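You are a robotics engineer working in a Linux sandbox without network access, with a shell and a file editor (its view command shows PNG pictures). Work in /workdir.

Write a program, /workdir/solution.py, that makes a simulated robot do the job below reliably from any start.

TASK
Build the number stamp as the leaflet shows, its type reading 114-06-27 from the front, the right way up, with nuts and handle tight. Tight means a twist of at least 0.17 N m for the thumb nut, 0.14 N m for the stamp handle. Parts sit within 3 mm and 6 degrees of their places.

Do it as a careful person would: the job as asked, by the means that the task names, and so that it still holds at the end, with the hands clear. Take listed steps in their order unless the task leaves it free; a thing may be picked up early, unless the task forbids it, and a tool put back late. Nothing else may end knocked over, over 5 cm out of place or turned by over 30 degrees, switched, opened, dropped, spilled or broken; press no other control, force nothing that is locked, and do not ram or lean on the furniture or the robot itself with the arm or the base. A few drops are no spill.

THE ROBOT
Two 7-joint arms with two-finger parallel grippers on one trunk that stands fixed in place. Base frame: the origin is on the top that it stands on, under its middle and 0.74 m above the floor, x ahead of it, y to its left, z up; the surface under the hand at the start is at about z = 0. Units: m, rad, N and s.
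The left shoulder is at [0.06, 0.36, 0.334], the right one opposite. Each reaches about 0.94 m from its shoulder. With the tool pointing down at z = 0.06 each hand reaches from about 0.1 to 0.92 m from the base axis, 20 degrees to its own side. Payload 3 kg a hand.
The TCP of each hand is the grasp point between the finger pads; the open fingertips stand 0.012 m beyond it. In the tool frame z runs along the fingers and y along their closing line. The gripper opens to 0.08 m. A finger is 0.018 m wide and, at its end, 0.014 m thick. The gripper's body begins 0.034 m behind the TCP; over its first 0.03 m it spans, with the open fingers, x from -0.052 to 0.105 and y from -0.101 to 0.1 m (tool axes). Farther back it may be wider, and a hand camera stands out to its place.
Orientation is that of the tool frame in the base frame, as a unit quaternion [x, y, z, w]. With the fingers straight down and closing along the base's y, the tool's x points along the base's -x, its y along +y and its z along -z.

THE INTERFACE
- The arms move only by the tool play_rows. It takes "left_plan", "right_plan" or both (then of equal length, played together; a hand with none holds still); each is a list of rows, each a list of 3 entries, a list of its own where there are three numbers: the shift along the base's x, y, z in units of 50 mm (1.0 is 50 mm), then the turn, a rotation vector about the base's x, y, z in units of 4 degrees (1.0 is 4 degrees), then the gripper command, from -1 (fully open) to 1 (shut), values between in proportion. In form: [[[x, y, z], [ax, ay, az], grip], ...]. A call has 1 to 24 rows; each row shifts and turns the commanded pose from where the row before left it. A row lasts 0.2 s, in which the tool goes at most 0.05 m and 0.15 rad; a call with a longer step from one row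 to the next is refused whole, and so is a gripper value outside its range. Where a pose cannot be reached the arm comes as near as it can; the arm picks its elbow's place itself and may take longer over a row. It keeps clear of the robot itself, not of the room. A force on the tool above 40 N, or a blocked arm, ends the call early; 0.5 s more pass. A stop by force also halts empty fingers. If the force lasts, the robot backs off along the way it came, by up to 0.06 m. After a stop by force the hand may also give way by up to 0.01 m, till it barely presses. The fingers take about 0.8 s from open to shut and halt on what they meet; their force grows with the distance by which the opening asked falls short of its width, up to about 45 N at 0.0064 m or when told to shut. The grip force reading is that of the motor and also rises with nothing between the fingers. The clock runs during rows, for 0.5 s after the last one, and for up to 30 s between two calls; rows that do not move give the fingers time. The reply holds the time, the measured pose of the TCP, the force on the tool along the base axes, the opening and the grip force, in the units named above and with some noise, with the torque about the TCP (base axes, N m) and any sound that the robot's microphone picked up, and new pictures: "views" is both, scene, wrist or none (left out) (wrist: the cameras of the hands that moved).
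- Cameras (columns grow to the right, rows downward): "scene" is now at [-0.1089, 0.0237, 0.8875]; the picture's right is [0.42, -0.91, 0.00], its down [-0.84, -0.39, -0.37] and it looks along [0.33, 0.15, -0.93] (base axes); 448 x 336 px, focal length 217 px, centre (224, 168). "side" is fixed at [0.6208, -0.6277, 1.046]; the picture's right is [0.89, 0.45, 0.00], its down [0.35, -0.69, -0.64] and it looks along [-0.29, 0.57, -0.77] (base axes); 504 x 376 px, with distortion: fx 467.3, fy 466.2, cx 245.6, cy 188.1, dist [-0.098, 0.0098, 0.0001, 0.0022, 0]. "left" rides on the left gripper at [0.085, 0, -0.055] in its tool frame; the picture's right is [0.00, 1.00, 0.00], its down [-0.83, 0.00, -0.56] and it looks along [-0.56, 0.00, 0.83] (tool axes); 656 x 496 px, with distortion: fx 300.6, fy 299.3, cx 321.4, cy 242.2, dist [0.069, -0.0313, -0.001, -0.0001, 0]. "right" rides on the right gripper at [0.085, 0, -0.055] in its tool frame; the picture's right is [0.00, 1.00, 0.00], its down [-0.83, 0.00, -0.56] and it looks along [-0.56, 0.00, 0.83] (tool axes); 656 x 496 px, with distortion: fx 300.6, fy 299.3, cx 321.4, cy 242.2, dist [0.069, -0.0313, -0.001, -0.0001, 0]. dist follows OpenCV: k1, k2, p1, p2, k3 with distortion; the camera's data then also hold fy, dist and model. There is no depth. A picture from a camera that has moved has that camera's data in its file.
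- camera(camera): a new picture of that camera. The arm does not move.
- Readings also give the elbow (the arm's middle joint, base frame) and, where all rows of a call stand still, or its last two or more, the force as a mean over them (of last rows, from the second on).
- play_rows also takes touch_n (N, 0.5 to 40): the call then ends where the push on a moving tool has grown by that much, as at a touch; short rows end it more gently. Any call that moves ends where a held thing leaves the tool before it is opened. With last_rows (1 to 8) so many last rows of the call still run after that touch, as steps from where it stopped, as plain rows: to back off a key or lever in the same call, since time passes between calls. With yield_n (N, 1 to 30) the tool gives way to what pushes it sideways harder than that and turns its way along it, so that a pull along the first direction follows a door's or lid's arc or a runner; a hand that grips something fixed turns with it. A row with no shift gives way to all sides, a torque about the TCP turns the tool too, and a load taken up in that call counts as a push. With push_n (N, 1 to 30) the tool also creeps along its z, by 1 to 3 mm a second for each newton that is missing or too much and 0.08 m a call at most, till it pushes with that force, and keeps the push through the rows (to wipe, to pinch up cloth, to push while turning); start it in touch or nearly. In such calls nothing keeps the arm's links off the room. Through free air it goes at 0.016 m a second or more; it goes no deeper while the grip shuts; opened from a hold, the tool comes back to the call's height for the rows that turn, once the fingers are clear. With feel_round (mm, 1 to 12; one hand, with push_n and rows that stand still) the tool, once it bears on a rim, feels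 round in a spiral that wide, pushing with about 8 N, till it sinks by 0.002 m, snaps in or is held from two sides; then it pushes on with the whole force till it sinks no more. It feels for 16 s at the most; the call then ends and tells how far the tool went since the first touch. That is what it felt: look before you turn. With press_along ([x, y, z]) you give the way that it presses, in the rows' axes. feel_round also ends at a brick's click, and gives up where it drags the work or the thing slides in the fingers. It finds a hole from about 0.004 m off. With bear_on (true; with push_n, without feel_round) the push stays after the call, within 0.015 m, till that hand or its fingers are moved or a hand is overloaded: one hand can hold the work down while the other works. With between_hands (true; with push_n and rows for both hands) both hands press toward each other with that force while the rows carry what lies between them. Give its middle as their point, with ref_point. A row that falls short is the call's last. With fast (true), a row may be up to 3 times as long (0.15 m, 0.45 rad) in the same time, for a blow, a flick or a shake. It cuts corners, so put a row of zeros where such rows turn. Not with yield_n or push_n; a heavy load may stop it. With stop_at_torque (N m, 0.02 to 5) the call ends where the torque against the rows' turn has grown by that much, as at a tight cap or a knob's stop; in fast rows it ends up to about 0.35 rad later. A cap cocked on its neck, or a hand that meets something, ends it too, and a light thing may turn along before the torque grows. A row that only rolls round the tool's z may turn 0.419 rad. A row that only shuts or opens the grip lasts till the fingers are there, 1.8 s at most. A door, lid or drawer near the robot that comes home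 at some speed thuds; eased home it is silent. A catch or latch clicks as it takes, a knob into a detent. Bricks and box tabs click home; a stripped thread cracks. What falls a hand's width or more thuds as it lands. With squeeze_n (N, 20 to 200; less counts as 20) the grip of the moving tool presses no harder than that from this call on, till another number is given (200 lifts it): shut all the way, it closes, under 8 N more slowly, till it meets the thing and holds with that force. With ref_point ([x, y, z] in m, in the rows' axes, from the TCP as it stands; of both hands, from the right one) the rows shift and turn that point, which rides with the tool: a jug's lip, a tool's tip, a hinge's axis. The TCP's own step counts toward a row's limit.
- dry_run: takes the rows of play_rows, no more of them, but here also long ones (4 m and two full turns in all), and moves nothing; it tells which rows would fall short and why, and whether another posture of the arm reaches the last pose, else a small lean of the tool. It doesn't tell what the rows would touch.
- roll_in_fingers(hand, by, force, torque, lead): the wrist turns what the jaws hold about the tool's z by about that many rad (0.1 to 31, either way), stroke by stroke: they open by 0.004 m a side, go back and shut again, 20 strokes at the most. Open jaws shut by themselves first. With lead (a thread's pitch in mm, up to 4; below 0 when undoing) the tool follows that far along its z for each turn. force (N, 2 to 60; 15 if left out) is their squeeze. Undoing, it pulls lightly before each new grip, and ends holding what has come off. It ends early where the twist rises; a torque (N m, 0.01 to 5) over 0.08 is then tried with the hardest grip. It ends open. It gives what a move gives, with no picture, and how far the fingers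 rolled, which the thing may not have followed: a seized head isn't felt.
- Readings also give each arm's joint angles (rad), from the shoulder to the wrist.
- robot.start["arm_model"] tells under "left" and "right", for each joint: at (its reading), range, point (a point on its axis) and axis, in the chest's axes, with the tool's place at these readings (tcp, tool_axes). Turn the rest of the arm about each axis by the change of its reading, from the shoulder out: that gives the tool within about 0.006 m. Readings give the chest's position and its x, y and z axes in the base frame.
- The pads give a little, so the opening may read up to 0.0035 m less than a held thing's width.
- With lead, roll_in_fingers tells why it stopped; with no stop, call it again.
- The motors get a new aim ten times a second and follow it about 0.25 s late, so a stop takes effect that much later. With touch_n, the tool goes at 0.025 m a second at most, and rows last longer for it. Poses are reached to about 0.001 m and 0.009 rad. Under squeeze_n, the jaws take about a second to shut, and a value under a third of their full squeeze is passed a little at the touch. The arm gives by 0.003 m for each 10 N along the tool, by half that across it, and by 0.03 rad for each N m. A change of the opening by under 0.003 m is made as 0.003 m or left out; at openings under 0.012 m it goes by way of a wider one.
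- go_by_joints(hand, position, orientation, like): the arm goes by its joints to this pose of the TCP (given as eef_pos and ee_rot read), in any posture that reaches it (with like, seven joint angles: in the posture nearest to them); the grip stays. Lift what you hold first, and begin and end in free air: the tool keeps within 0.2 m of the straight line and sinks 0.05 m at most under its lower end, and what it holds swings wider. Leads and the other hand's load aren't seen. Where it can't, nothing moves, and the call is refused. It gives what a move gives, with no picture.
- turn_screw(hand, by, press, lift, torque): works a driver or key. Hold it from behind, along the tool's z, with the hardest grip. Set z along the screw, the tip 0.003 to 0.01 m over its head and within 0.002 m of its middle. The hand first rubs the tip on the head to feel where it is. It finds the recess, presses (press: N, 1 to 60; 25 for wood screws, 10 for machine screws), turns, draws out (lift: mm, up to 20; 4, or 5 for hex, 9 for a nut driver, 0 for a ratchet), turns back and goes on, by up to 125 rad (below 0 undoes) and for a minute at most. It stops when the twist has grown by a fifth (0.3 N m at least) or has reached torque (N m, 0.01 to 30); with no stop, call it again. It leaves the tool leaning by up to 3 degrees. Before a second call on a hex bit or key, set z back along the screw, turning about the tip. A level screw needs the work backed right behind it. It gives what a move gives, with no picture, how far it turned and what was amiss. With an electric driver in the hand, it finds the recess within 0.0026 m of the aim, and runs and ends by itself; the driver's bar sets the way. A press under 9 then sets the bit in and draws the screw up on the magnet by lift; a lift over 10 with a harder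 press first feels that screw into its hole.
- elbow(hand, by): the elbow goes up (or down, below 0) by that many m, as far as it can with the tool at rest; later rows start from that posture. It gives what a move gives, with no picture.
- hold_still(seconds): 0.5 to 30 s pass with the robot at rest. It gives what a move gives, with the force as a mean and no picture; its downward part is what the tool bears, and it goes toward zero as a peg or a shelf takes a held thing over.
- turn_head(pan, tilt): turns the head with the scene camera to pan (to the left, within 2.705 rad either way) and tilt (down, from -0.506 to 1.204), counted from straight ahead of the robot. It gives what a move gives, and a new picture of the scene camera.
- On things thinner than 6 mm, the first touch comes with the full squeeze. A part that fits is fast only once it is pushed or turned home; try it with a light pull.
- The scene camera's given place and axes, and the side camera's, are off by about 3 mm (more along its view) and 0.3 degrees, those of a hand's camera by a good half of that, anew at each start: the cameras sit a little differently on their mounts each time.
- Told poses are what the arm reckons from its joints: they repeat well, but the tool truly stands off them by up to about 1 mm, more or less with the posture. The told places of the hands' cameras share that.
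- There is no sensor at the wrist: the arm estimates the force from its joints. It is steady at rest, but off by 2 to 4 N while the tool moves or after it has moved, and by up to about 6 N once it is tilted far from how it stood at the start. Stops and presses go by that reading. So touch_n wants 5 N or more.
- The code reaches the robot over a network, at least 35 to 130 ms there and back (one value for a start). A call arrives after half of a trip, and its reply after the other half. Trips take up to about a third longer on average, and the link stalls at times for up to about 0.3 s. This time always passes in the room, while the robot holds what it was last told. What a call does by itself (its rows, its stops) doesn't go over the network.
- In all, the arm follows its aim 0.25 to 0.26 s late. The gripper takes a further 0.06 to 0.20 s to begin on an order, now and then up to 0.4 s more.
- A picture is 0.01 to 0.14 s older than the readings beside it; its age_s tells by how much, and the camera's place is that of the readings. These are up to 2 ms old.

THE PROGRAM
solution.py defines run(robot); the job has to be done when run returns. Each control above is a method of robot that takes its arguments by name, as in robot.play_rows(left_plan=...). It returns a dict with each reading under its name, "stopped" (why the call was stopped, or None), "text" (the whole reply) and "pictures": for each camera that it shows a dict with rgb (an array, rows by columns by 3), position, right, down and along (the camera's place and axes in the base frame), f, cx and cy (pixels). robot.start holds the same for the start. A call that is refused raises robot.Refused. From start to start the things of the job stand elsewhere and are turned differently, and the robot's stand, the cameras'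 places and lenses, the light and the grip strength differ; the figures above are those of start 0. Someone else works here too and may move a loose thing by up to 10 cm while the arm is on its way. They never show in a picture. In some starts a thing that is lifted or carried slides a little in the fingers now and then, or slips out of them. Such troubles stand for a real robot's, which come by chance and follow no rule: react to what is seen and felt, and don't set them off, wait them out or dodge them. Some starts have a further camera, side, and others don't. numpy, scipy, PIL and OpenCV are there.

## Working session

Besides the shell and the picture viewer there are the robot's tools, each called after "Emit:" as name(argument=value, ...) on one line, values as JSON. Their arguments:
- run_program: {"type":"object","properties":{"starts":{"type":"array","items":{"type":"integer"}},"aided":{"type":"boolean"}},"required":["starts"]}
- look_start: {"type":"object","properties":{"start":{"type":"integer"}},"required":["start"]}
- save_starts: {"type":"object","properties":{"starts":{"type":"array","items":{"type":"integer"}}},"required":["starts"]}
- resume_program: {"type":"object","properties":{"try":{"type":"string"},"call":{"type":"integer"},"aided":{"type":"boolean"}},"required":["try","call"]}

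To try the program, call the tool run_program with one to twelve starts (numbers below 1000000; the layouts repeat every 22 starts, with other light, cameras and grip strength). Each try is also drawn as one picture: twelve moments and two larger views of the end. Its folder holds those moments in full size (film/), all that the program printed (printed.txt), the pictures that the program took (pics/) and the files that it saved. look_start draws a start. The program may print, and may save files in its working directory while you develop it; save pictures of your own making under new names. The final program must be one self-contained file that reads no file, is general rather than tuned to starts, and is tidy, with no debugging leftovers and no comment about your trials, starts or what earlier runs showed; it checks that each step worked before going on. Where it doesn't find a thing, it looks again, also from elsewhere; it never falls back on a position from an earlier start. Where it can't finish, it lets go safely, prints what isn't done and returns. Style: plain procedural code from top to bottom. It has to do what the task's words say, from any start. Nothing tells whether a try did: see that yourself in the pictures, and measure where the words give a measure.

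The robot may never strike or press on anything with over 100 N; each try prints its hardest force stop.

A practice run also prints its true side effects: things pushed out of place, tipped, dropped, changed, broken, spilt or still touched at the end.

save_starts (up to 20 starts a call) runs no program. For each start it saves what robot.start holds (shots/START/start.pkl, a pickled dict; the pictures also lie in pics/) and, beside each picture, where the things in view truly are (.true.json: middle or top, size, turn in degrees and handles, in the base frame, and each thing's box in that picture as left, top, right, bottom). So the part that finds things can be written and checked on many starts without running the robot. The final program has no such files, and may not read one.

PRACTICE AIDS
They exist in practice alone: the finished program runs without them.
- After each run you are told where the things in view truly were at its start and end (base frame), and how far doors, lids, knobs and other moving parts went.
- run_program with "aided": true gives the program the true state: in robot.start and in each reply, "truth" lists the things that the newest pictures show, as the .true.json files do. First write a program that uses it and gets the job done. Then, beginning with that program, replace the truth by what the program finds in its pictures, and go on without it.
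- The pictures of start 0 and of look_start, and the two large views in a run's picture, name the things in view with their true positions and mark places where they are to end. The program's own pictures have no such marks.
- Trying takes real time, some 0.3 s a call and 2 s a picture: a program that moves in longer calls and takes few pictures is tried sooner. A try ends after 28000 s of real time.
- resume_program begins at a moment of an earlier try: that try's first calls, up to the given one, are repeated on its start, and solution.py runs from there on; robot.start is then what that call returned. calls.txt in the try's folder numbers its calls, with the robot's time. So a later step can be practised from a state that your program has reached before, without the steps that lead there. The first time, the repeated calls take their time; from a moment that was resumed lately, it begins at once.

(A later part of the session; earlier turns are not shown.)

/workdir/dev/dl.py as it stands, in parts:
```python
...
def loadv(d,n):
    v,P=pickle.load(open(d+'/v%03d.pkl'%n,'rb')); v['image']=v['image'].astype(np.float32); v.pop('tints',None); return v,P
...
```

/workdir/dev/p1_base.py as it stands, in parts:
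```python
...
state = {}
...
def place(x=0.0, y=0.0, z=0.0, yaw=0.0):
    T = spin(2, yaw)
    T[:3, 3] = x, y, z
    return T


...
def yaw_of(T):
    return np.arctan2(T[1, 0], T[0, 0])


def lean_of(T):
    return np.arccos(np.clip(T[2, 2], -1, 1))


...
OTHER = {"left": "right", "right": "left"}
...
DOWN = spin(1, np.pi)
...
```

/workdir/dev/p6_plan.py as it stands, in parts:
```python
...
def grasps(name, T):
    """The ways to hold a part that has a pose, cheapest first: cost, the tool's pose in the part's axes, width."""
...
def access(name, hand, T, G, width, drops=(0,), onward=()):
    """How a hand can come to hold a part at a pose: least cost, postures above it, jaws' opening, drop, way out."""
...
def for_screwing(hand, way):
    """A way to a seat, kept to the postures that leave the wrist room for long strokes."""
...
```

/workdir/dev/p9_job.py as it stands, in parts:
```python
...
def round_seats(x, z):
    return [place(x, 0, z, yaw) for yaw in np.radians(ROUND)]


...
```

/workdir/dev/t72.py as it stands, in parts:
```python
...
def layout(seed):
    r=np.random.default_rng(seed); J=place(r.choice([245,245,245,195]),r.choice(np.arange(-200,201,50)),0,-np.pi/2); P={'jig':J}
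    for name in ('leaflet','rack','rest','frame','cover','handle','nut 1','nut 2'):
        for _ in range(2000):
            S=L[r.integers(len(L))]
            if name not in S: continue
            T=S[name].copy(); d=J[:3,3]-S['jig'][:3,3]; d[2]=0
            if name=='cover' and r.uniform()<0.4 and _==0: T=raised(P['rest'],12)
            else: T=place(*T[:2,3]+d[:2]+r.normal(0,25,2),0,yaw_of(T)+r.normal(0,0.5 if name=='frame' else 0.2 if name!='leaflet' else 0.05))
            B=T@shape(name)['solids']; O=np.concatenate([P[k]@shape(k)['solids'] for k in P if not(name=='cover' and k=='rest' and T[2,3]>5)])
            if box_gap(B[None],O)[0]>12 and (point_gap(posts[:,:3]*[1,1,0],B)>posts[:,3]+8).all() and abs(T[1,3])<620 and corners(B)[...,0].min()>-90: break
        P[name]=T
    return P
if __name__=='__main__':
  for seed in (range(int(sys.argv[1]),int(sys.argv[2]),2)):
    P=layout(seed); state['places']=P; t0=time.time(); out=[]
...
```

```bash
cd /workdir/dev && cat > t73.py <<'E'
from lib import *
exec(open('p9_job.py').read())
for jx,jy in ((195,200),(195,150),(195,100),(195,0),(245,200),(245,150)):
    J=place(jx,jy,0,-np.pi/2); F=J@place(z=17); state['places']={'jig':J,'frame':F}; row=[]
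    for slot in (0,1,2,4,8):
        T=F@place(18*(slot-4),0,-2); best={}
        for (cost,G,w),h in itertools.product(grasps('type 1',T),OTHER):
            if cost<best.get(h,(9,))[0]-0.3:
                c=cost+access('type 1',h,T,G,w)['cost']
                if c<best.get(h,(9,))[0]: best[h]=(c,np.degrees(lean_of(G@DOWN)))
        row.append(' '.join('%s%.1f/%d'%(h[0],*v) for h,v in best.items()) or '-')
    for x in (-100,100):
        best={}
        for T,h in itertools.product(round_seats(x,45),OTHER):
            G=place(z=14.5)@DOWN; w=for_screwing(h,access('nut 1',h,F@T,G,23)); best[h]=min(best.get(h,np.inf),w['cost'])
        row.append('nut '+' '.join('%s%.1f'%(h[0],v) for h,v in best.items()))
    print(jx,jy,' | '.join(row),flush=True)
E
OMP_NUM_THREADS=1 python t73.py
```

```text
195 200 l4.8/49 r6.8/49 | l3.1/19 r2.5/19 | r1.2/10 l2.3/10 | r0.5/0 l2.0/10 | l1.4/0 r0.2/0 | nut linf rinf | nut l2.0 r0.1
195 150 r1.0/10 l2.1/10 | r0.6/0 l2.0/10 | l1.8/0 r0.3/0 | l1.3/0 r0.2/0 | l0.9/0 r0.2/0 | nut linf r5.0 | nut l0.6 r0.1
195 100 l1.5/0 r0.2/0 | l1.4/0 r0.2/0 | l1.3/0 r0.2/0 | l1.1/10 r0.2/0 | l0.6/0 r0.3/0 | nut linf r0.5 | nut l0.2 r0.2
195 0 l0.8/0 r0.2/0 | l0.7/0 r0.2/0 | l0.8/0 r0.3/0 | l0.5/0 r0.5/0 | l0.2/0 r0.9/0 | nut l2.0 r0.1 | nut l0.1 r2.3
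245 200 r2.7/0 l4.0/10 | r2.5/0 l3.9/10 | r2.2/0 l3.3/0 | r1.8/0 l2.9/0 | l3.0/10 r2.1/0 | nut linf r3.0 | nut l0.8 r0.1
245 150 r2.1/0 l4.0/10 | l3.0/10 r2.1/0 | l2.8/0 r1.8/0 | l2.8/10 r1.7/0 | l2.5/0 r2.0/0 | nut linf r0.8 | nut l0.4 r0.1
```

```bash
kill -- -$(cat /tmp/bash_jobs.1000/c0c5e604a639/pid); cd /workdir/dev && cat /tmp/a0 /tmp/a1 | grep -e NONE -e LOOP -e Error | sed -E 's/ [lr][0-9.]+(>[lr][0-9.]+)*//g' | cut -c1-170; sed -i 's/J=place(r.choice(\[245,245,245,195\]),r.choice(np.arange(-200,201,50)),0,-np.pi\/2)/jy=r.choice(np.arange(-200,201,50)); J=place(r.choice([245,245,195]) if abs(jy)<120 else 245,jy,0,-np.pi\/2)/; s/int(sys.argv\[2\]),2)/int(sys.argv[2]))/' t72.py && (OMP_NUM_THREADS=1 nohup nice python t72.py 100 260 > /tmp/a2 2>&1 &) ; sleep 1; echo ok
```

```text
10 [195. 200.] NONE(type 5 199,514,-65) NONE(type 10 269,494,-65) NONE(nut 1 325,99,5) 634s
22 [195. -50.] NONE(type 0 118,264,-59) 106s
3 [ 195. -200.] NONE(type 4 373,120,-117) NONE(nut 2 175,-382,13) 316s
29 [ 195. -200.] NONE(type 4 208,188,-97) NONE(nut 2 301,-284,-4) 309s
ok
```

Emit:
run_program(starts=[141,142,143,144,145,146,147,148,149,150,151,152])

```text
start 141: the program ran to its end; ended at 1091 s after 779 calls; force stops 1, the hardest at 40 N; side effects: none; picture: runs/049_start141/film.png
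truly, at the start (base frame, m): stamp frame middle [0.214, -0.198, 0.023], turned -85.0 degrees; number type middle [0.359, 0.384, 0.023], turned -93.0 degrees; number type middle [0.413, 0.335, 0.023], turned -93.0 degrees; number type middle [0.298, 0.296, 0.023], turned -93.0 degrees; dash type middle [0.418, 0.427, 0.023], turned -93.0 degrees; number type middle [0.306, 0.433, 0.023], turned -93.0 degrees; number type middle [0.354, 0.293, 0.023], turned -93.0 degrees; dash type middle [0.301, 0.341, 0.023], turned -93.0 degrees; number type middle [0.415, 0.381, 0.023], turned -93.0 degrees; number type middle [0.362, 0.43, 0.023], turned -93.0 degrees; stamp cover middle [0.14, -0.162, 0.008], turned -85.0 degrees; thumb nut middle [0.38, -0.021, 0.008], turned -94.0 degrees; thumb nut middle [0.374, -0.177, 0.008], turned -102.0 degrees; stamp handle middle [0.408, -0.314, 0.018], turned 101.0 degrees; stamp leaflet middle [0.578, 0.077, 0.133], turned -94.0 degrees; spare type middle [0.357, 0.338, 0.023], turned -93.0 degrees
truly, at the end (base frame, m): stamp frame middle [0.238, 0.1, 0.04], turned -90.0 degrees; number type middle [0.244, 0.172, 0.033], turned -90.0 degrees; number type middle [0.244, 0.154, 0.033], turned -90.0 degrees; number type middle [0.245, 0.136, 0.033], turned -90.0 degrees; dash type middle [0.245, 0.064, 0.033], turned -90.0 degrees; number type middle [0.245, 0.1, 0.033], turned -90.0 degrees; number type middle [0.245, 0.082, 0.033], turned -90.0 degrees; dash type middle [0.245, 0.118, 0.033], turned -90.0 degrees; number type middle [0.245, 0.046, 0.033], turned -90.0 degrees; number type middle [0.246, 0.028, 0.033], turned -90.0 degrees; stamp cover middle [0.245, 0.101, 0.058], turned 91.0 degrees; thumb nut middle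 [0.245, 0.2, 0.064], turned 101.0 degrees; thumb nut middle [0.246, 0.0, 0.064], turned 14.0 degrees; stamp handle middle [0.245, 0.101, 0.078], turned 74.0 degrees
The stamp is built and reads 114-06-27.

start 142: the program ran to its end; ended at 1310 s after 942 calls; force stops 1, the hardest at 42 N; side effects: none; picture: runs/049_start142/film.png
truly, at the start (base frame, m): stamp frame middle [0.328, -0.046, 0.023], turned -72.0 degrees; number type middle [0.313, 0.285, 0.023], turned -80.0 degrees; number type middle [0.376, 0.249, 0.023], turned -80.0 degrees; number type middle [0.274, 0.185, 0.023], turned -80.0 degrees; dash type middle [0.361, 0.34, 0.023], turned -80.0 degrees; number type middle [0.251, 0.321, 0.023], turned -80.0 degrees; number type middle [0.329, 0.195, 0.023], turned -80.0 degrees; dash type middle [0.266, 0.23, 0.023], turned -80.0 degrees; number type middle [0.369, 0.295, 0.023], turned -80.0 degrees; number type middle [0.306, 0.331, 0.023], turned -80.0 degrees; stamp cover middle [0.137, -0.153, 0.008], turned 97.0 degrees; thumb nut middle [0.428, -0.142, 0.008], turned 8.0 degrees; thumb nut middle [0.391, -0.263, 0.008], turned -125.0 degrees; stamp handle middle [0.469, -0.24, 0.018], turned -78.0 degrees; stamp leaflet middle [0.58, 0.035, 0.133], turned -86.0 degrees; spare type middle [0.384, 0.204, 0.023], turned -80.0 degrees
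truly, at the end (base frame, m): stamp frame middle [0.238, 0.0, 0.04], turned -90.0 degrees; number type middle [0.244, 0.073, 0.033], turned -90.0 degrees; number type middle [0.244, 0.055, 0.033], turned -90.0 degrees; number type middle [0.244, 0.037, 0.033], turned -90.0 degrees; dash type middle [0.244, -0.035, 0.033], turned -90.0 degrees; number type middle [0.244, 0.001, 0.033], turned -90.0 degrees; number type middle [0.244, -0.017, 0.033], turned -90.0 degrees; dash type middle [0.244, 0.019, 0.033], turned -90.0 degrees; number type middle [0.244, -0.053, 0.033], turned -90.0 degrees; number type middle [0.244, -0.071, 0.033], turned -90.0 degrees; stamp cover middle [0.245, 0.0, 0.058], turned 90.0 degrees; thumb nut middle [0.244, 0.1, 0.064], turned -177.0 degrees; thumb nut middle [0.245, -0.1, 0.064], turned -13.0 degrees; stamp handle middle [0.245, 0.0, 0.078], turned 147.0 degrees
The stamp is built and reads 114-06-27.

start 143: the program ran to its end; ended at 1117 s after 818 calls; force stops 0; side effects: none; picture: runs/049_start143/film.png
truly, at the start (base frame, m): stamp frame middle [0.184, -0.245, 0.023], turned 96.0 degrees; number type middle [0.263, 0.294, 0.023], turned -74.0 degrees; number type middle [0.329, 0.265, 0.023], turned -74.0 degrees; number type middle [0.235, 0.19, 0.023], turned -74.0 degrees; dash type middle [0.304, 0.353, 0.023], turned -74.0 degrees; number type middle [0.196, 0.322, 0.023], turned -74.0 degrees; number type middle [0.288, 0.205, 0.023], turned -74.0 degrees; dash type middle [0.222, 0.234, 0.023], turned -74.0 degrees; number type middle [0.316, 0.309, 0.023], turned -74.0 degrees; number type middle [0.25, 0.338, 0.023], turned -74.0 degrees; stamp cover middle [0.3, -0.294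, 0.02], turned -79.0 degrees; thumb nut middle [0.375, -0.114, 0.008], turned 68.0 degrees; thumb nut middle [0.404, -0.235, 0.008], turned -79.0 degrees; stamp handle middle [0.398, -0.313, 0.018], turned 28.0 degrees; stamp leaflet middle [0.573, -0.047, 0.133], turned -90.0 degrees; spare type middle [0.342, 0.221, 0.023], turned -74.0 degrees
truly, at the end (base frame, m): stamp frame middle [0.238, -0.001, 0.04], turned -90.0 degrees; number type middle [0.245, 0.071, 0.033], turned -90.0 degrees; number type middle [0.245, 0.053, 0.033], turned -90.0 degrees; number type middle [0.245, 0.035, 0.033], turned -90.0 degrees; dash type middle [0.245, -0.037, 0.033], turned -90.0 degrees; number type middle [0.245, -0.001, 0.033], turned -90.0 degrees; number type middle [0.245, -0.019, 0.033], turned -90.0 degrees; dash type middle [0.245, 0.017, 0.033], turned -90.0 degrees; number type middle [0.245, -0.055, 0.033], turned -90.0 degrees; number type middle [0.245, -0.073, 0.033], turned -90.0 degrees; stamp cover middle [0.245, 0.0, 0.058], turned -90.0 degrees; thumb nut middle [0.246, -0.1, 0.064], turned -178.0 degrees; thumb nut middle [0.244, 0.1, 0.064], turned 103.0 degrees; stamp handle middle [0.245, 0.0, 0.078], turned -60.0 degrees
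The stamp is built and reads 114-06-27.

start 144: the program ran to its end; ended at 937 s after 733 calls; force stops 0; side effects: none; picture: runs/049_start144/film.png
truly, at the start (base frame, m): stamp frame middle [0.119, -0.09, 0.023], turned 92.0 degrees; number type middle [0.334, 0.402, 0.023], turned -93.0 degrees; number type middle [0.387, 0.353, 0.023], turned -93.0 degrees; number type middle [0.273, 0.314, 0.023], turned -93.0 degrees; dash type middle [0.393, 0.445, 0.023], turned -93.0 degrees; number type middle [0.281, 0.452, 0.023], turned -93.0 degrees; number type middle [0.329, 0.31, 0.023], turned -93.0 degrees; dash type middle [0.276, 0.36, 0.023], turned -93.0 degrees; number type middle [0.39, 0.399, 0.023], turned -93.0 degrees; number type middle [0.337, 0.448, 0.023], turned -93.0 degrees; stamp cover middle [0.432, -0.295, 0.008], turned -86.0 degrees; thumb nut middle [0.32, 0.021, 0.008], turned -85.0 degrees; thumb nut middle [0.337, -0.088, 0.008], turned 146.0 degrees; stamp handle middle [0.302, -0.343, 0.018], turned 105.0 degrees; stamp leaflet middle [0.552, 0.147, 0.133], turned -91.0 degrees; spare type middle [0.278, 0.406, 0.023], turned -93.0 degrees
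truly, at the end (base frame, m): stamp frame middle [0.238, 0.1, 0.04], turned -90.0 degrees; number type middle [0.244, 0.172, 0.033], turned -90.0 degrees; number type middle [0.244, 0.154, 0.033], turned -90.0 degrees; number type middle [0.244, 0.136, 0.033], turned -90.0 degrees; dash type middle [0.245, 0.064, 0.033], turned -90.0 degrees; number type middle [0.245, 0.1, 0.033], turned -90.0 degrees; number type middle [0.245, 0.082, 0.033], turned -90.0 degrees; dash type middle [0.245, 0.118, 0.033], turned -89.0 degrees; number type middle [0.245, 0.046, 0.033], turned -90.0 degrees; number type middle [0.245, 0.028, 0.033], turned -89.0 degrees; stamp cover middle [0.245, 0.1, 0.058], turned 90.0 degrees; thumb nut middle [0.246, 0.0, 0.064], turned 57.0 degrees; thumb nut middle [0.245, 0.2, 0.064], turned -18.0 degrees; stamp handle middle [0.245, 0.1, 0.078], turned 78.0 degrees
The stamp is built and reads 114-06-27.

start 145: the program ran to its end; ended at 851 s after 693 calls; force stops 0; side effects: none; picture: runs/049_start145/film.png
truly, at the start (base frame, m): stamp frame middle [0.32, -0.519, 0.023], turned -179.0 degrees; number type middle [0.347, 0.094, 0.023], turned -71.0 degrees; number type middle [0.415, 0.068, 0.023], turned -71.0 degrees; number type middle [0.323, -0.011, 0.023], turned -71.0 degrees; dash type middle [0.385, 0.156, 0.023], turned -71.0 degrees; number type middle [0.279, 0.12, 0.023], turned -71.0 degrees; number type middle [0.376, 0.007, 0.023], turned -71.0 degrees; dash type middle [0.309, 0.032, 0.023], turned -71.0 degrees; number type middle [0.4, 0.112, 0.023], turned -71.0 degrees; number type middle [0.332, 0.138, 0.023], turned -71.0 degrees; stamp cover middle [0.43, -0.313, 0.008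], turned -97.0 degrees; thumb nut middle [0.299, -0.25, 0.008], turned 76.0 degrees; thumb nut middle [0.366, -0.272, 0.008], turned -54.0 degrees; stamp handle middle [0.36, -0.394, 0.018], turned -62.0 degrees; stamp leaflet middle [0.581, -0.205, 0.133], turned -92.0 degrees; cover rest middle [0.29, -0.39, 0.006], turned -90.0 degrees
truly, at the end (base frame, m): stamp frame middle [0.238, -0.1, 0.04], turned -90.0 degrees; number type middle [0.244, -0.028, 0.033], turned -90.0 degrees; number type middle [0.244, -0.046, 0.033], turned -89.0 degrees; number type middle [0.245, -0.064, 0.033], turned -89.0 degrees; dash type middle [0.245, -0.136, 0.033], turned -91.0 degrees; number type middle [0.245, -0.1, 0.033], turned -89.0 degrees; number type middle [0.245, -0.118, 0.033], turned -90.0 degrees; dash type middle [0.245, -0.082, 0.033], turned -90.0 degrees; number type middle [0.245, -0.154, 0.033], turned -90.0 degrees; number type middle [0.245, -0.172, 0.033], turned -90.0 degrees; stamp cover middle [0.245, -0.1, 0.058], turned -90.0 degrees; thumb nut middle [0.246, -0.2, 0.064], turned -172.0 degrees; thumb nut middle [0.244, 0.0, 0.064], turned 56.0 degrees; stamp handle middle [0.245, -0.1, 0.078], turned -90.0 degrees
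The stamp is built and reads 114-06-27.

start 146: the program ran to its end; ended at 986 s after 809 calls; force stops 0; side effects: none; picture: runs/049_start146/film.png
truly, at the start (base frame, m): stamp frame middle [0.132, -0.158, 0.023], turned 134.0 degrees; number type middle [0.306, 0.417, 0.023], turned -68.0 degrees; number type middle [0.375, 0.395, 0.023], turned -68.0 degrees; number type middle [0.288, 0.31, 0.023], turned -68.0 degrees; dash type middle [0.341, 0.48, 0.023], turned -68.0 degrees; number type middle [0.237, 0.439, 0.023], turned -68.0 degrees; number type middle [0.34, 0.331, 0.023], turned -68.0 degrees; dash type middle [0.271, 0.353, 0.023], turned -68.0 degrees; number type middle [0.358, 0.437, 0.023], turned -68.0 degrees; number type middle [0.289, 0.459, 0.023], turned -68.0 degrees; stamp cover middle [0.304, -0.132, 0.02], turned -89.0 degrees; thumb nut middle [0.4, 0.029, 0.008], turned 36.0 degrees; thumb nut middle [0.409, -0.023, 0.008], turned 1.0 degrees; stamp handle middle [0.461, -0.142, 0.018], turned -128.0 degrees; stamp leaflet middle [0.589, 0.162, 0.133], turned -93.0 degrees; spare type middle [0.392, 0.352, 0.023], turned -68.0 degrees
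truly, at the end (base frame, m): stamp frame middle [0.238, 0.099, 0.04], turned -90.0 degrees; number type middle [0.245, 0.171, 0.033], turned -89.0 degrees; number type middle [0.245, 0.153, 0.033], turned -89.0 degrees; number type middle [0.245, 0.135, 0.033], turned -89.0 degrees; dash type middle [0.246, 0.063, 0.033], turned -90.0 degrees; number type middle [0.245, 0.099, 0.033], turned -89.0 degrees; number type middle [0.245, 0.081, 0.033], turned -90.0 degrees; dash type middle [0.245, 0.117, 0.033], turned -89.0 degrees; number type middle [0.246, 0.045, 0.033], turned -90.0 degrees; number type middle [0.246, 0.027, 0.033], turned -90.0 degrees; stamp cover middle [0.245, 0.099, 0.058], turned -90.0 degrees; thumb nut middle [0.246, -0.001, 0.064], turned 151.0 degrees; thumb nut middle [0.245, 0.199, 0.064], turned -164.0 degrees; stamp handle middle [0.245, 0.099, 0.078], turned 148.0 degrees
The stamp is built and reads 114-06-27.

start 147: the program ran to its end; ended at 1121 s after 889 calls; force stops 4, the hardest at 96 N; side effects: none; picture: runs/049_start147/film.png
truly, at the start (base frame, m): stamp frame middle [0.484, -0.459, 0.023], turned 70.0 degrees; number type middle [0.353, 0.191, 0.023], turned -107.0 degrees; number type middle [0.394, 0.131, 0.023], turned -107.0 degrees; number type middle [0.273, 0.119, 0.023], turned -107.0 degrees; dash type middle [0.42, 0.219, 0.023], turned -107.0 degrees; number type middle [0.313, 0.251, 0.023], turned -107.0 degrees; number type middle [0.327, 0.103, 0.023], turned -107.0 degrees; dash type middle [0.287, 0.163, 0.023], turned -107.0 degrees; number type middle [0.407, 0.175, 0.023], turned -107.0 degrees; number type middle [0.366, 0.235, 0.023], turned -107.0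 degrees; stamp cover middle [0.226, -0.204, 0.012], turned 177.0 degrees; thumb nut middle [0.442, -0.14, 0.008], turned 116.0 degrees; thumb nut middle [0.359, -0.321, 0.008], turned -99.0 degrees; stamp handle middle [0.343, -0.462, 0.018], turned -154.0 degrees; stamp leaflet middle [0.591, 0.019, 0.133], turned -88.0 degrees; cover rest middle [0.29, -0.34, 0.006], turned -90.0 degrees
truly, at the end (base frame, m): stamp frame middle [0.237, -0.05, 0.04], turned -90.0 degrees; number type middle [0.244, 0.022, 0.033], turned -90.0 degrees; number type middle [0.244, 0.004, 0.033], turned -90.0 degrees; number type middle [0.244, -0.014, 0.033], turned -90.0 degrees; dash type middle [0.244, -0.085, 0.033], turned -90.0 degrees; number type middle [0.244, -0.049, 0.033], turned -90.0 degrees; number type middle [0.244, -0.067, 0.033], turned -90.0 degrees; dash type middle [0.244, -0.032, 0.033], turned -90.0 degrees; number type middle [0.244, -0.103, 0.033], turned -90.0 degrees; number type middle [0.244, -0.121, 0.033], turned -90.0 degrees; stamp cover middle [0.245, -0.05, 0.058], turned -90.0 degrees; thumb nut middle [0.244, 0.05, 0.064], turned -68.0 degrees; thumb nut middle [0.244, -0.15, 0.064], turned 17.0 degrees; stamp handle middle [0.245, -0.05, 0.078], turned -79.0 degrees
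The stamp is built and reads 114-06-27.

start 148: the program ran to its end; ended at 825 s after 676 calls; force stops 0; side effects: none; picture: runs/049_start148/film.png
truly, at the start (base frame, m): stamp frame middle [0.035, -0.154, 0.023], turned 171.0 degrees; number type middle [0.294, 0.246, 0.023], turned -70.0 degrees; number type middle [0.362, 0.221, 0.023], turned -70.0 degrees; number type middle [0.272, 0.14, 0.023], turned -70.0 degrees; dash type middle [0.331, 0.308, 0.023], turned -70.0 degrees; number type middle [0.225, 0.27, 0.023], turned -70.0 degrees; number type middle [0.325, 0.159, 0.023], turned -70.0 degrees; dash type middle [0.257, 0.184, 0.023], turned -70.0 degrees; number type middle [0.346, 0.265, 0.023], turned -70.0 degrees; number type middle [0.278, 0.289, 0.023], turned -70.0 degrees; stamp cover middle [0.344, -0.023, 0.008], turned -85.0 degrees; thumb nut middle [0.271, -0.118, 0.008], turned -105.0 degrees; thumb nut middle [0.309, -0.236, 0.008], turned -76.0 degrees; stamp handle middle [0.281, -0.382, 0.018], turned 1.0 degrees; stamp leaflet middle [0.534, 0.027, 0.133], turned -92.0 degrees; spare type middle [0.377, 0.178, 0.023], turned -70.0 degrees
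truly, at the end (base frame, m): stamp frame middle [0.188, 0.05, 0.04], turned -90.0 degrees; number type middle [0.194, 0.122, 0.033], turned -90.0 degrees; number type middle [0.194, 0.104, 0.033], turned -90.0 degrees; number type middle [0.195, 0.086, 0.033], turned -90.0 degrees; dash type middle [0.195, 0.014, 0.033], turned -90.0 degrees; number type middle [0.195, 0.05, 0.033], turned -90.0 degrees; number type middle [0.195, 0.032, 0.033], turned -90.0 degrees; dash type middle [0.195, 0.068, 0.033], turned -90.0 degrees; number type middle [0.195, -0.004, 0.033], turned -90.0 degrees; number type middle [0.195, -0.022, 0.033], turned -90.0 degrees; stamp cover middle [0.195, 0.049, 0.058], turned -90.0 degrees; thumb nut middle [0.194, 0.15, 0.064], turned 89.0 degrees; thumb nut middle [0.196, -0.05, 0.064], turned 38.0 degrees; stamp handle middle [0.195, 0.049, 0.078], turned -47.0 degrees
The stamp is built and reads 114-06-27.

start 149: the program ran to its end; ended at 1067 s after 822 calls; force stops 0; side effects: none; picture: runs/049_start149/film.png
truly, at the start (base frame, m): stamp frame middle [0.378, -0.034, 0.023], turned 116.0 degrees; number type middle [0.257, 0.336, 0.023], turned -97.0 degrees; number type middle [0.307, 0.284, 0.023], turned -97.0 degrees; number type middle [0.19, 0.252, 0.023], turned -97.0 degrees; dash type middle [0.318, 0.375, 0.023], turned -97.0 degrees; number type middle [0.207, 0.389, 0.023], turned -97.0 degrees; number type middle [0.246, 0.245, 0.023], turned -97.0 degrees; dash type middle [0.196, 0.297, 0.023], turned -97.0 degrees; number type middle [0.312, 0.33, 0.023], turned -97.0 degrees; number type middle [0.262, 0.382, 0.023], turned -97.0 degrees; stamp cover middle [0.183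, -0.179, 0.015], turned -99.0 degrees; thumb nut middle [0.432, -0.19, 0.008], turned -76.0 degrees; thumb nut middle [0.402, -0.241, 0.008], turned -108.0 degrees; stamp handle middle [0.412, -0.321, 0.018], turned -147.0 degrees; stamp leaflet middle [0.594, 0.058, 0.133], turned -87.0 degrees; type rack middle [0.254, 0.314, 0.008], turned -97.0 degrees
truly, at the end (base frame, m): stamp frame middle [0.238, 0.0, 0.04], turned -90.0 degrees; number type middle [0.244, 0.072, 0.033], turned -89.0 degrees; number type middle [0.244, 0.054, 0.033], turned -90.0 degrees; number type middle [0.245, 0.036, 0.033], turned -89.0 degrees; dash type middle [0.245, -0.036, 0.033], turned -90.0 degrees; number type middle [0.245, 0.0, 0.033], turned -90.0 degrees; number type middle [0.245, -0.018, 0.033], turned -90.0 degrees; dash type middle [0.245, 0.018, 0.033], turned -90.0 degrees; number type middle [0.245, -0.054, 0.033], turned -90.0 degrees; number type middle [0.245, -0.072, 0.033], turned -90.0 degrees; stamp cover middle [0.246, -0.001, 0.058], turned -90.0 degrees; thumb nut middle [0.244, 0.1, 0.064], turned 101.0 degrees; thumb nut middle [0.246, -0.1, 0.064], turned 7.0 degrees; stamp handle middle [0.246, -0.001, 0.078], turned -156.0 degrees
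The stamp is built and reads 114-06-27.

start 150: the program ran to its end; ended at 1026 s after 819 calls; force stops 2, the hardest at 40 N; side effects: none; picture: runs/049_start150/film.png
truly, at the start (base frame, m): stamp frame middle [0.208, -0.19, 0.023], turned -90.0 degrees; number type middle [0.299, 0.402, 0.023], turned -104.0 degrees; number type middle [0.341, 0.344, 0.023], turned -104.0 degrees; number type middle [0.221, 0.327, 0.023], turned -104.0 degrees; dash type middle [0.364, 0.433, 0.023], turned -104.0 degrees; number type middle [0.256, 0.461, 0.023], turned -104.0 degrees; number type middle [0.276, 0.313, 0.023], turned -104.0 degrees; dash type middle [0.233, 0.372, 0.023], turned -104.0 degrees; number type middle [0.353, 0.388, 0.023], turned -104.0 degrees; number type middle [0.31, 0.447, 0.023], turned -104.0 degrees; stamp cover middle [0.133, -0.086, 0.008], turned -100.0 degrees; thumb nut middle [0.334, -0.012, 0.008], turned -61.0 degrees; thumb nut middle [0.424, -0.036, 0.008], turned -67.0 degrees; stamp handle middle [0.231, -0.381, 0.018], turned -145.0 degrees; spare type middle [0.287, 0.358, 0.023], turned -104.0 degrees; spare type middle [0.244, 0.416, 0.023], turned -104.0 degrees
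truly, at the end (base frame, m): stamp frame middle [0.238, 0.1, 0.04], turned -90.0 degrees; number type middle [0.245, 0.172, 0.033], turned -89.0 degrees; number type middle [0.245, 0.154, 0.033], turned -88.0 degrees; number type middle [0.245, 0.136, 0.033], turned -90.0 degrees; dash type middle [0.245, 0.064, 0.033], turned -90.0 degrees; number type middle [0.245, 0.1, 0.033], turned -89.0 degrees; number type middle [0.245, 0.082, 0.033], turned -89.0 degrees; dash type middle [0.245, 0.118, 0.033], turned -89.0 degrees; number type middle [0.245, 0.046, 0.033], turned -90.0 degrees; number type middle [0.245, 0.028, 0.033], turned -89.0 degrees; stamp cover middle [0.245, 0.1, 0.058], turned -90.0 degrees; thumb nut middle [0.246, 0.0, 0.064], turned 71.0 degrees; thumb nut middle [0.245, 0.2, 0.064], turned 119.0 degrees; stamp handle middle [0.245, 0.1, 0.078], turned -175.0 degrees
The stamp is built and reads 114-06-27.

start 151: the program ran to its end; ended at 5484 s after 4931 calls; force stops 38, the hardest at 60 N; side effects: none; picture: runs/049_start151/film.png
truly, at the start (base frame, m): stamp frame middle [0.132, -0.176, 0.023], turned 95.0 degrees; number type middle [0.267, 0.316, 0.023], turned -103.0 degrees; number type middle [0.311, 0.259, 0.023], turned -103.0 degrees; number type middle [0.191, 0.239, 0.023], turned -103.0 degrees; dash type middle [0.332, 0.348, 0.023], turned -103.0 degrees; number type middle [0.223, 0.374, 0.023], turned -103.0 degrees; number type middle [0.246, 0.227, 0.023], turned -103.0 degrees; dash type middle [0.202, 0.284, 0.023], turned -103.0 degrees; number type middle [0.321, 0.304, 0.023], turned -103.0 degrees; number type middle [0.277, 0.361, 0.023], turned -103.0 degrees; stamp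 cover middle [0.233, -0.267, 0.02], turned 83.0 degrees; thumb nut middle [0.43, -0.15, 0.008], turned 138.0 degrees; thumb nut middle [0.327, -0.177, 0.008], turned 130.0 degrees; stamp handle middle [0.446, -0.232, 0.018], turned -31.0 degrees; stamp leaflet middle [0.586, -0.111, 0.133], turned -92.0 degrees; type rack middle [0.262, 0.294, 0.008], turned -103.0 degrees
truly, at the end (base frame, m): stamp frame middle [0.238, -0.001, 0.04], turned -90.0 degrees; number type middle [0.244, 0.072, 0.033], turned -90.0 degrees; number type middle [0.245, 0.053, 0.033], turned -91.0 degrees; number type middle [0.245, 0.036, 0.033], turned -90.0 degrees; dash type middle [0.245, -0.036, 0.033], turned -90.0 degrees; number type middle [0.245, 0.0, 0.033], turned -90.0 degrees; number type middle [0.245, -0.018, 0.033], turned -90.0 degrees; dash type middle [0.245, 0.018, 0.033], turned -90.0 degrees; number type middle [0.245, -0.054, 0.033], turned -90.0 degrees; number type middle [0.244, -0.072, 0.033], turned -90.0 degrees; stamp cover middle [0.401, 0.039, 0.008], turned -90.0 degrees; thumb nut middle [0.43, -0.15, 0.008], turned 138.0 degrees; thumb nut middle [0.327, -0.177, 0.008], turned 130.0 degrees; stamp handle middle [0.446, -0.232, 0.018], turned -31.0 degrees
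Not done: the cover, the nuts and the handle are not fitted.

start 152: the program ran to its end; ended at 942 s after 747 calls; force stops 0; side effects: none; picture: runs/049_start152/film.png
truly, at the start (base frame, m): stamp frame middle [0.133, -0.09, 0.023], turned -111.0 degrees; number type middle [0.338, 0.383, 0.023], turned -57.0 degrees; number type middle [0.409, 0.375, 0.023], turned -57.0 degrees; number type middle [0.34, 0.276, 0.023], turned -57.0 degrees; dash type middle [0.36, 0.452, 0.023], turned -57.0 degrees; number type middle [0.266, 0.392, 0.023], turned -57.0 degrees; number type middle [0.387, 0.306, 0.023], turned -57.0 degrees; dash type middle [0.315, 0.314, 0.023], turned -57.0 degrees; number type middle [0.385, 0.414, 0.023], turned -57.0 degrees; number type middle [0.313, 0.422, 0.023], turned -57.0 degrees; stamp cover middle [0.46, -0.259, 0.008], turned 105.0 degrees; thumb nut middle [0.292, 0.07, 0.008], turned -46.0 degrees; thumb nut middle [0.294, -0.003, 0.008], turned 130.0 degrees; stamp handle middle [0.369, -0.133, 0.018], turned -91.0 degrees; stamp leaflet middle [0.588, 0.142, 0.133], turned -92.0 degrees; spare type middle [0.434, 0.336, 0.023], turned -57.0 degrees
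truly, at the end (base frame, m): stamp frame middle [0.238, 0.099, 0.04], turned -90.0 degrees; number type middle [0.245, 0.171, 0.033], turned -90.0 degrees; number type middle [0.245, 0.153, 0.033], turned -90.0 degrees; number type middle [0.245, 0.135, 0.033], turned -90.0 degrees; dash type middle [0.245, 0.063, 0.033], turned -90.0 degrees; number type middle [0.245, 0.099, 0.033], turned -90.0 degrees; number type middle [0.245, 0.081, 0.033], turned -90.0 degrees; dash type middle [0.245, 0.117, 0.033], turned -90.0 degrees; number type middle [0.245, 0.046, 0.033], turned -90.0 degrees; number type middle [0.246, 0.027, 0.033], turned -90.0 degrees; stamp cover middle [0.245, 0.1, 0.058], turned -90.0 degrees; thumb nut middle [0.244, 0.199, 0.064], turned 105.0 degrees; thumb nut middle [0.246, -0.001, 0.064], turned -120.0 degrees; stamp handle middle [0.245, 0.1, 0.078], turned -120.0 degrees
The stamp is built and reads 114-06-27.
```

```bash
cd /workdir/dev; echo 147; grep -n -B4 -A2 -e "STOP.*force on the tool \(rose\|was\|above\|over\)" -e "STOP.*exceed" -e "STOP.* N" ../runs/049_start147/trace.txt | sed -E 's/\[(-?[0-9.]+ +){11}-?[0-9.]+ *\]//; s/array//g' | cut -c1-190 | head -50; grep STOP ../runs/049_start147/trace.txt | sed -E 's/^\[[0-9 ]+\] //; s/row [0-9]+//' | cut -c1-110 | sort | uniq -c
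```

```text
147
98-[330 356] ===== cover None relay 18->0 left 5.85 [ 1.  -0.  -0.   0.  -0.  -1.   0.   0.  -0.   0.  -1.  20.8] 22 22 [ 225.67 -201.51    4.79]
99-[332 359] refused left [ 0.82  0.04 -0.01  2.61  0.12  0.64 -1.01] [ 1.31  0.61  0.    1.79 -0.11  1.05 -1.81] [336.  63. 131.] [ 225. -208.   95.]
100-[333 361] refused left [ 1.    0.32  0.06  2.2  -0.02  0.84 -1.39] [ 1.31  0.61  0.    1.79 -0.11  1.05 -1.81] [308. -84. 121.] [ 225. -208.   95.]
101-[341 368] at grasp [ 0.15  0.1  -0.76] [ 0.36 -0.2   0.49]
102:[342 368] STOP play_rows stopped in row 1 (left hand): the force on the tool passed its limit at 40 N (the readings are from after the stop); the commanded pose is now the measured one
103-[351 377] STOP play_rows stopped in row 9 (left hand): the force on the tool changed by as much as was asked; the commanded pose now lies on the row's line, as far along as the tool got
104-[353 382] ===== cover None direct left 0.55 [ 1.  -0.  -0.   0.  -0.  -1.   0.   0.  -0.   0.  -1.  12.5] 46 46 [ 360.07 -101.14    0.  ]
--
147-[784 970] STOP roll_in_fingers the twist at the wrist rose to the torque asked for
148-[784 983] checked the twist at the wrist rose to the torque asked for [ 0.8 -0.5 28.8] lean 0.5 Fz 0.3 Mz 0.13 op 44.4 g 0.1 |    []
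149-[787 985] colour handle 0.58
150-[787 985] screwed handle True 2.84 0.66 True
151:[791 989] STOP play_rows stopped in row 6 (right hand): the force on the tool passed its limit at 60 N (the readings are from after the stop); the commanded pose is now the measured one
152:[796 995] STOP play_rows stopped in row 1 (right hand): the force on the tool passed its limit at 52 N (the readings are from after the stop); the commanded pose is now the measured one
153-[799 998] colour handle 0.54
154-[799 998] screwed handle False 4.68 0.55 True
155:[803 1002] STOP play_rows stopped in row 6 (right hand): the force on the tool passed its limit at 96 N (the readings are from after the stop); the commanded pose is now the measured one
156-[811 1012] colour handle 0.68
157-[811 1012] screwed handle False 4.14 0.18 False
      8 STOP play_rows stopped in  (left hand): the force on the tool changed by as much as was asked; the commanded p
      1 STOP play_rows stopped in  (left hand): the force on the tool passed its limit at 40 N (the readings are from 
      8 STOP play_rows stopped in  (right hand): the force on the tool changed by as much as was asked; the commanded 
      1 STOP play_rows stopped in  (right hand): the force on the tool passed its limit at 52 N (the readings are from
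      1 STOP play_rows stopped in  (right hand): the force on the tool passed its limit at 60 N (the readings are from
      1 STOP play_rows stopped in  (right hand): the force on the tool passed its limit at 96 N (the readings are from
      1 STOP play_rows stopped in  (right hand): the held thing left the tool; the commanded pose is now the measured 
      4 STOP roll_in_fingers the twist at the wrist rose to the torque asked for
```

```bash
cd /workdir/dev && grep -n "CHECKPOINT" ../runs/049_start151/trace.txt; sed -n '/CHECKPOINT type/,$p' ../runs/049_start151/trace.txt | grep -v -e "as much as was asked" -e '] down' | sed -E 's/array//g' | cut -c1-170 | head -34
```

```text
26:[42 67] CHECKPOINT survey
43:[108 195] CHECKPOINT frame
115:[417 552] CHECKPOINT type
[417 552] CHECKPOINT type
[417 552] ===== cover None direct left 1.61 [ -1.   0.   0. -25.   0.   1.   0.   0.  -0.   0.  -1.   7.] 46 46 [ 231.32 -280.2    12.  ]
[428 563] at grasp [-0.21 -0.32  0.1 ] [-0.01 -0.16 -0.17]
[441 574] err [ 0.16 -0.25  7.27] [ 0.2  -0.02 -0.03]
[443 575] slid? 0.5 0.78 [-2.89 -0.03  1.6 ] 3.16
[449 579] err [ 0.45 -0.26  7.37] [ 0.32 -0.2   0.4 ]
[450 580] probe -1 0 0
[452 583] err [0.35 0.04 6.87] [ 0.32 -0.22 -0.09]
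[453 584] probe 1 0 0
[455 587] err [-0.25 -0.16  7.37] [-0.09 -0.13 -0.09]
[456 588] probe 0 -1 0
[458 590] err [-0.15  0.54  7.27] [-0.01  0.11 -0.18]
[459 591] probe 0 1 0
[461 594] err [-0.15  0.25  7.37] [-0.01  0.11 -0.02]
[462 595] probe -1 -1 0
[464 598] err [0.45 0.14 7.27] [-0.01 -0.2   0.32]
[465 599] probe -1 1 0
[467 602] err [-0.25  0.25  6.77] [ 0.07  0.03 -0.01]
[468 603] probe 1 -1 0
[470 606] err [ 0.55 -0.16  7.77] [-0.09  0.03  0.07]
[471 606] probe 1 1 0
[473 609] err [-0.25 -0.25  7.47] [-0.09  0.03 -0.01]
[474 610] probe -2 0 0
[476 613] err [-0.25 -0.06  7.07] [ 0.24  0.03 -0.09]
[477 614] probe 2 0 0
[479 617] err [-0.04  0.14  7.57] [-0.25  0.03 -0.01]
[481 618] slid? 0.35 0.62 [-2.7   0.01  2.24] 4.29
[486 620] probe 0 0 0.01
[488 623] err [ 0.31 -0.23  6.94] [0.4  0.01 0.03]
[489 624] probe -1 0 0.01
[491 627] err [-0.29 -0.23  7.14] [ 0.16 -0.08 -0.04]
[492 628] probe 1 0 0.01
[494 631] err [ 0.11 -0.23  6.84] [ 0.16 -0.08 -0.04]
[495 632] probe 0 -1 0.01
```

```bash
cd /workdir/dev && sed -n '144,175p' ../runs/049_start147/trace.txt | grep -v colour | sed -E 's/array//g; s/\(the readings.*//' | cut -c1-190; echo; grep -e "LOST" -e "=====.*cover" -e "seated cover" -e "limit" -e "can't" ../runs/049_start151/trace.txt | sed -E 's/array//g; s/\(the readings.*//; s/ +/ /g; s/STOP play_rows stopped//' | cut -c1-140 | head -24; cat t56.py
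```

```text
[697 855] down [244.7 -50.5  92.6] F [-2.3 -0.7  1. ] M [0.14, -0.21, -0.04] open 28.4 grip 24.1 | right joints allow a turn about the tool's z of: [2.967, -2.793] / stops so far: 1, the har
[697 855] err [-0.05 -1.45  0.23] [ 0.38 -0.02 -0.26]
[697 855] contact [-0.2 -1.5 34. ] lean 0.8 Fz 1.0 Mz -0.04 op 28.4 g 24.1 |    []
[784 970] STOP roll_in_fingers the twist at the wrist rose to the torque asked for
[784 983] checked the twist at the wrist rose to the torque asked for [ 0.8 -0.5 28.8] lean 0.5 Fz 0.3 Mz 0.13 op 44.4 g 0.1 |    []
[787 985] screwed handle True 2.84 0.66 True
[791 989] STOP play_rows stopped in row 6 (right hand): the force on the tool passed its limit at 60 N 
[796 995] STOP play_rows stopped in row 1 (right hand): the force on the tool passed its limit at 52 N 
[799 998] screwed handle False 4.68 0.55 True
[803 1002] STOP play_rows stopped in row 6 (right hand): the force on the tool passed its limit at 96 N 
[811 1012] screwed handle False 4.14 0.18 False
[815 1015] STOP play_rows stopped in row 6 (right hand): the held thing left the tool; the commanded pose is now the measured one
[877 1100] STOP roll_in_fingers the twist at the wrist rose to the torque asked for
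[877 1112] checked the twist at the wrist rose to the torque asked for [-0.1 -0.4 28.7] lean 0.2 Fz 0.1 Mz -0.02 op 44.2 g 0.1 |    []
[880 1115] screwed handle True 2.07 0.81 True
[880 1115] RESULT None

[56 92] LOST frame 0.0 [ 125.1 -177.9 85.7]
[417 552] ===== cover None direct left 1.61 [ -1. 0. 0. -25. 0. 1. 0. 0. -0. 0. -1. 7.] 46 46 [ 231.32 -280.2 12. ]
[627 805] ===== cover None direct left 0.52 [-1. 0. 0. 0. 0. 1. 0. 0. -0. 0. -1. 12.5] 46 46 [400.64 40.42 0. ]
[843 1064] ===== cover None direct right 0.57 [ 1. -0. -0. 0. -0. -1. 0. 0. -0. 0. -1. 12.5] 46 46 [400.05 40.33 0. ]
[915 1134]  in row 6 (right hand): the force on the tool passed its limit at 40 N 
[915 1136] down [244.6 1.2 69.9] F [0.7 1.2 1.5] M [0.0, 0.23, 0.01] open 29.3 grip 25.4 | right joints allow a turn about the tool's z of: 
[942 1168]  in row 7 (right hand): the force on the tool passed its limit at 40 N 
[942 1170] down [244.8 2.5 70.1] F [1.9 0.9 0.6] M [-0.06, 0.21, 0.07] open 29.3 grip 24.7 | right joints allow a turn about the tool's z of
[948 1175]  in row 6 (right hand): the force on the tool passed its limit at 40 N 
[948 1177] down [243.9 2.4 71. ] F [1.9 0.4 2. ] M [0.04, 0.33, 0.01] open 29.3 grip 25.3 | right joints allow a turn about the tool's z of:
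[969 1202]  in row 6 (right hand): the force on the tool passed its limit at 40 N 
[969 1204] down [246.6 1.9 70. ] F [ 1.3 -0.6 1.1] M [0.06, 0.17, -0.14] open 29.3 grip 25.0 | right joints allow a turn about the tool's z 
[1035 1272]  in row 6 (right hand): the force on the tool passed its limit at 40 N 
[1035 1273] down [242.2 -0. 70.7] F [1.1 3. 1.5] M [-0.18, 0.29, 0.02] open 29.3 grip 25.1 | right joints allow a turn about the tool's z of
[1054 1294] ===== cover None direct left 0.97 [-1. 0. 0. 0. 0. 1. 0. 0. -0. 0. -1. 12.5] 46 46 [399.91 40.49 0. ]
[1171 1408]  in row 4 (left hand): the force on the tool passed its limit at 40 N 
[1171 1409] down [247.3 -0.6 75.1] F [-0.1 1.7 0.9] M [-0.11, -0.11, 0.15] open 29.3 grip 25.0 | left joints allow a turn about the tool's z
[1174 1411]  in row 3 (left hand): the force on the tool passed its limit at 40 N 
[1174 1412] down [243.4 -0.3 75.1] F [-0.8 1.2 3. ] M [0.11, -0.06, 0.04] open 29.3 grip 24.8 | left joints allow a turn about the tool's z 
[1180 1418]  in row 3 (left hand): the force on the tool passed its limit at 40 N 
[1180 1418] down [243.1 -0.7 75. ] F [ 0.5 -0.4 2. ] M [-0.09, -0.14, -0.15] open 29.3 grip 25.1 | left joints allow a turn about the tool's
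[1186 1424]  in row 3 (left hand): the force on the tool passed its limit at 40 N 
[1186 1424] down [242.8 1. 75.2] F [0.7 1.4 2. ] M [0.25, -0.23, 0.02] open 29.3 grip 25.2 | left joints allow a turn about the tool's z of:
[1213 1444]  in row 2 (left hand): the force on the tool passed its limit at 55 N 
from lib import *
from dl import loadv
d='/workdir/runs/'+sys.argv[1]; name=sys.argv[2]; ims=[]
for n in map(int,sys.argv[3:]):
    v,P=loadv(d,n); state['places']=P
    items=[(k,T) for k,T in {**P,**v['held']}.items() if k==name]
    im=overlay(v,items,1)[::-1,::-1].copy(); cv2.putText(im,str(n),(5,20),0,.7,(255,255,0),2); ims.append(im[:400])
sheet(ims,2)
```

```bash
cd /workdir/dev && cat > t74.py <<'E'
from dl import *
d='/workdir/runs/049_start151'
ns=[]
for n in range(90,260):
    try: v,P=loadv(d,n)
    except FileNotFoundError: break
    if 'cover' in v['held'] or ('frame' in P and n>100 and norm(v['tool'][:2,3]-P['frame'][:2,3])<40): ns.append((n,v['hand'][0],'cover' in v['held'],int(v['tool'][2,3]),P['frame'][:3,3].round(1),round(np.degrees(yaw_of(P['frame'])),1)))
for x in ns[:22]: print(*x)
E
python t74.py
```

```text
102 l False 87 [244.8   0.2  16.8] -90.1
106 l True 87 [244.7  -1.   17. ] -90.1
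107 l True 78 [244.8  -1.2  16.8] -90.1
108 l True 73 [244.7  -1.2  16.9] -90.1
109 l True 77 [244.7  -1.3  16.8] -90.0
110 l True 72 [244.9  -1.3  16.6] -90.1
111 l True 78 [244.9  -1.   16.6] -90.0
112 l True 73 [244.5  -1.3  16.7] -90.1
113 l True 77 [244.6  -1.4  16.5] -90.1
114 l True 82 [244.4  -1.8  16.6] -90.1
115 l False 92 [244.4  -1.8  16.6] -90.1
119 l True 93 [244.7  -1.6  16.9] -90.1
120 l True 83 [244.9  -1.5  17. ] -90.1
121 l True 80 [244.8  -1.7  17.1] -90.1
122 l True 84 [244.8  -1.4  17. ] -90.1
123 l True 77 [245.   -1.9  17.1] -90.1
124 l True 85 [245.   -1.5  17. ] -90.1
125 l True 78 [244.9  -1.3  16.9] -90.1
126 l True 83 [244.7  -1.8  16.8] -90.1
127 l True 75 [244.8  -1.9  16.9] -90.1
128 r False 93 [244.8  -1.9  16.9] -90.1
132 r True 93 [244.7  -0.4  16.8] -89.9
```

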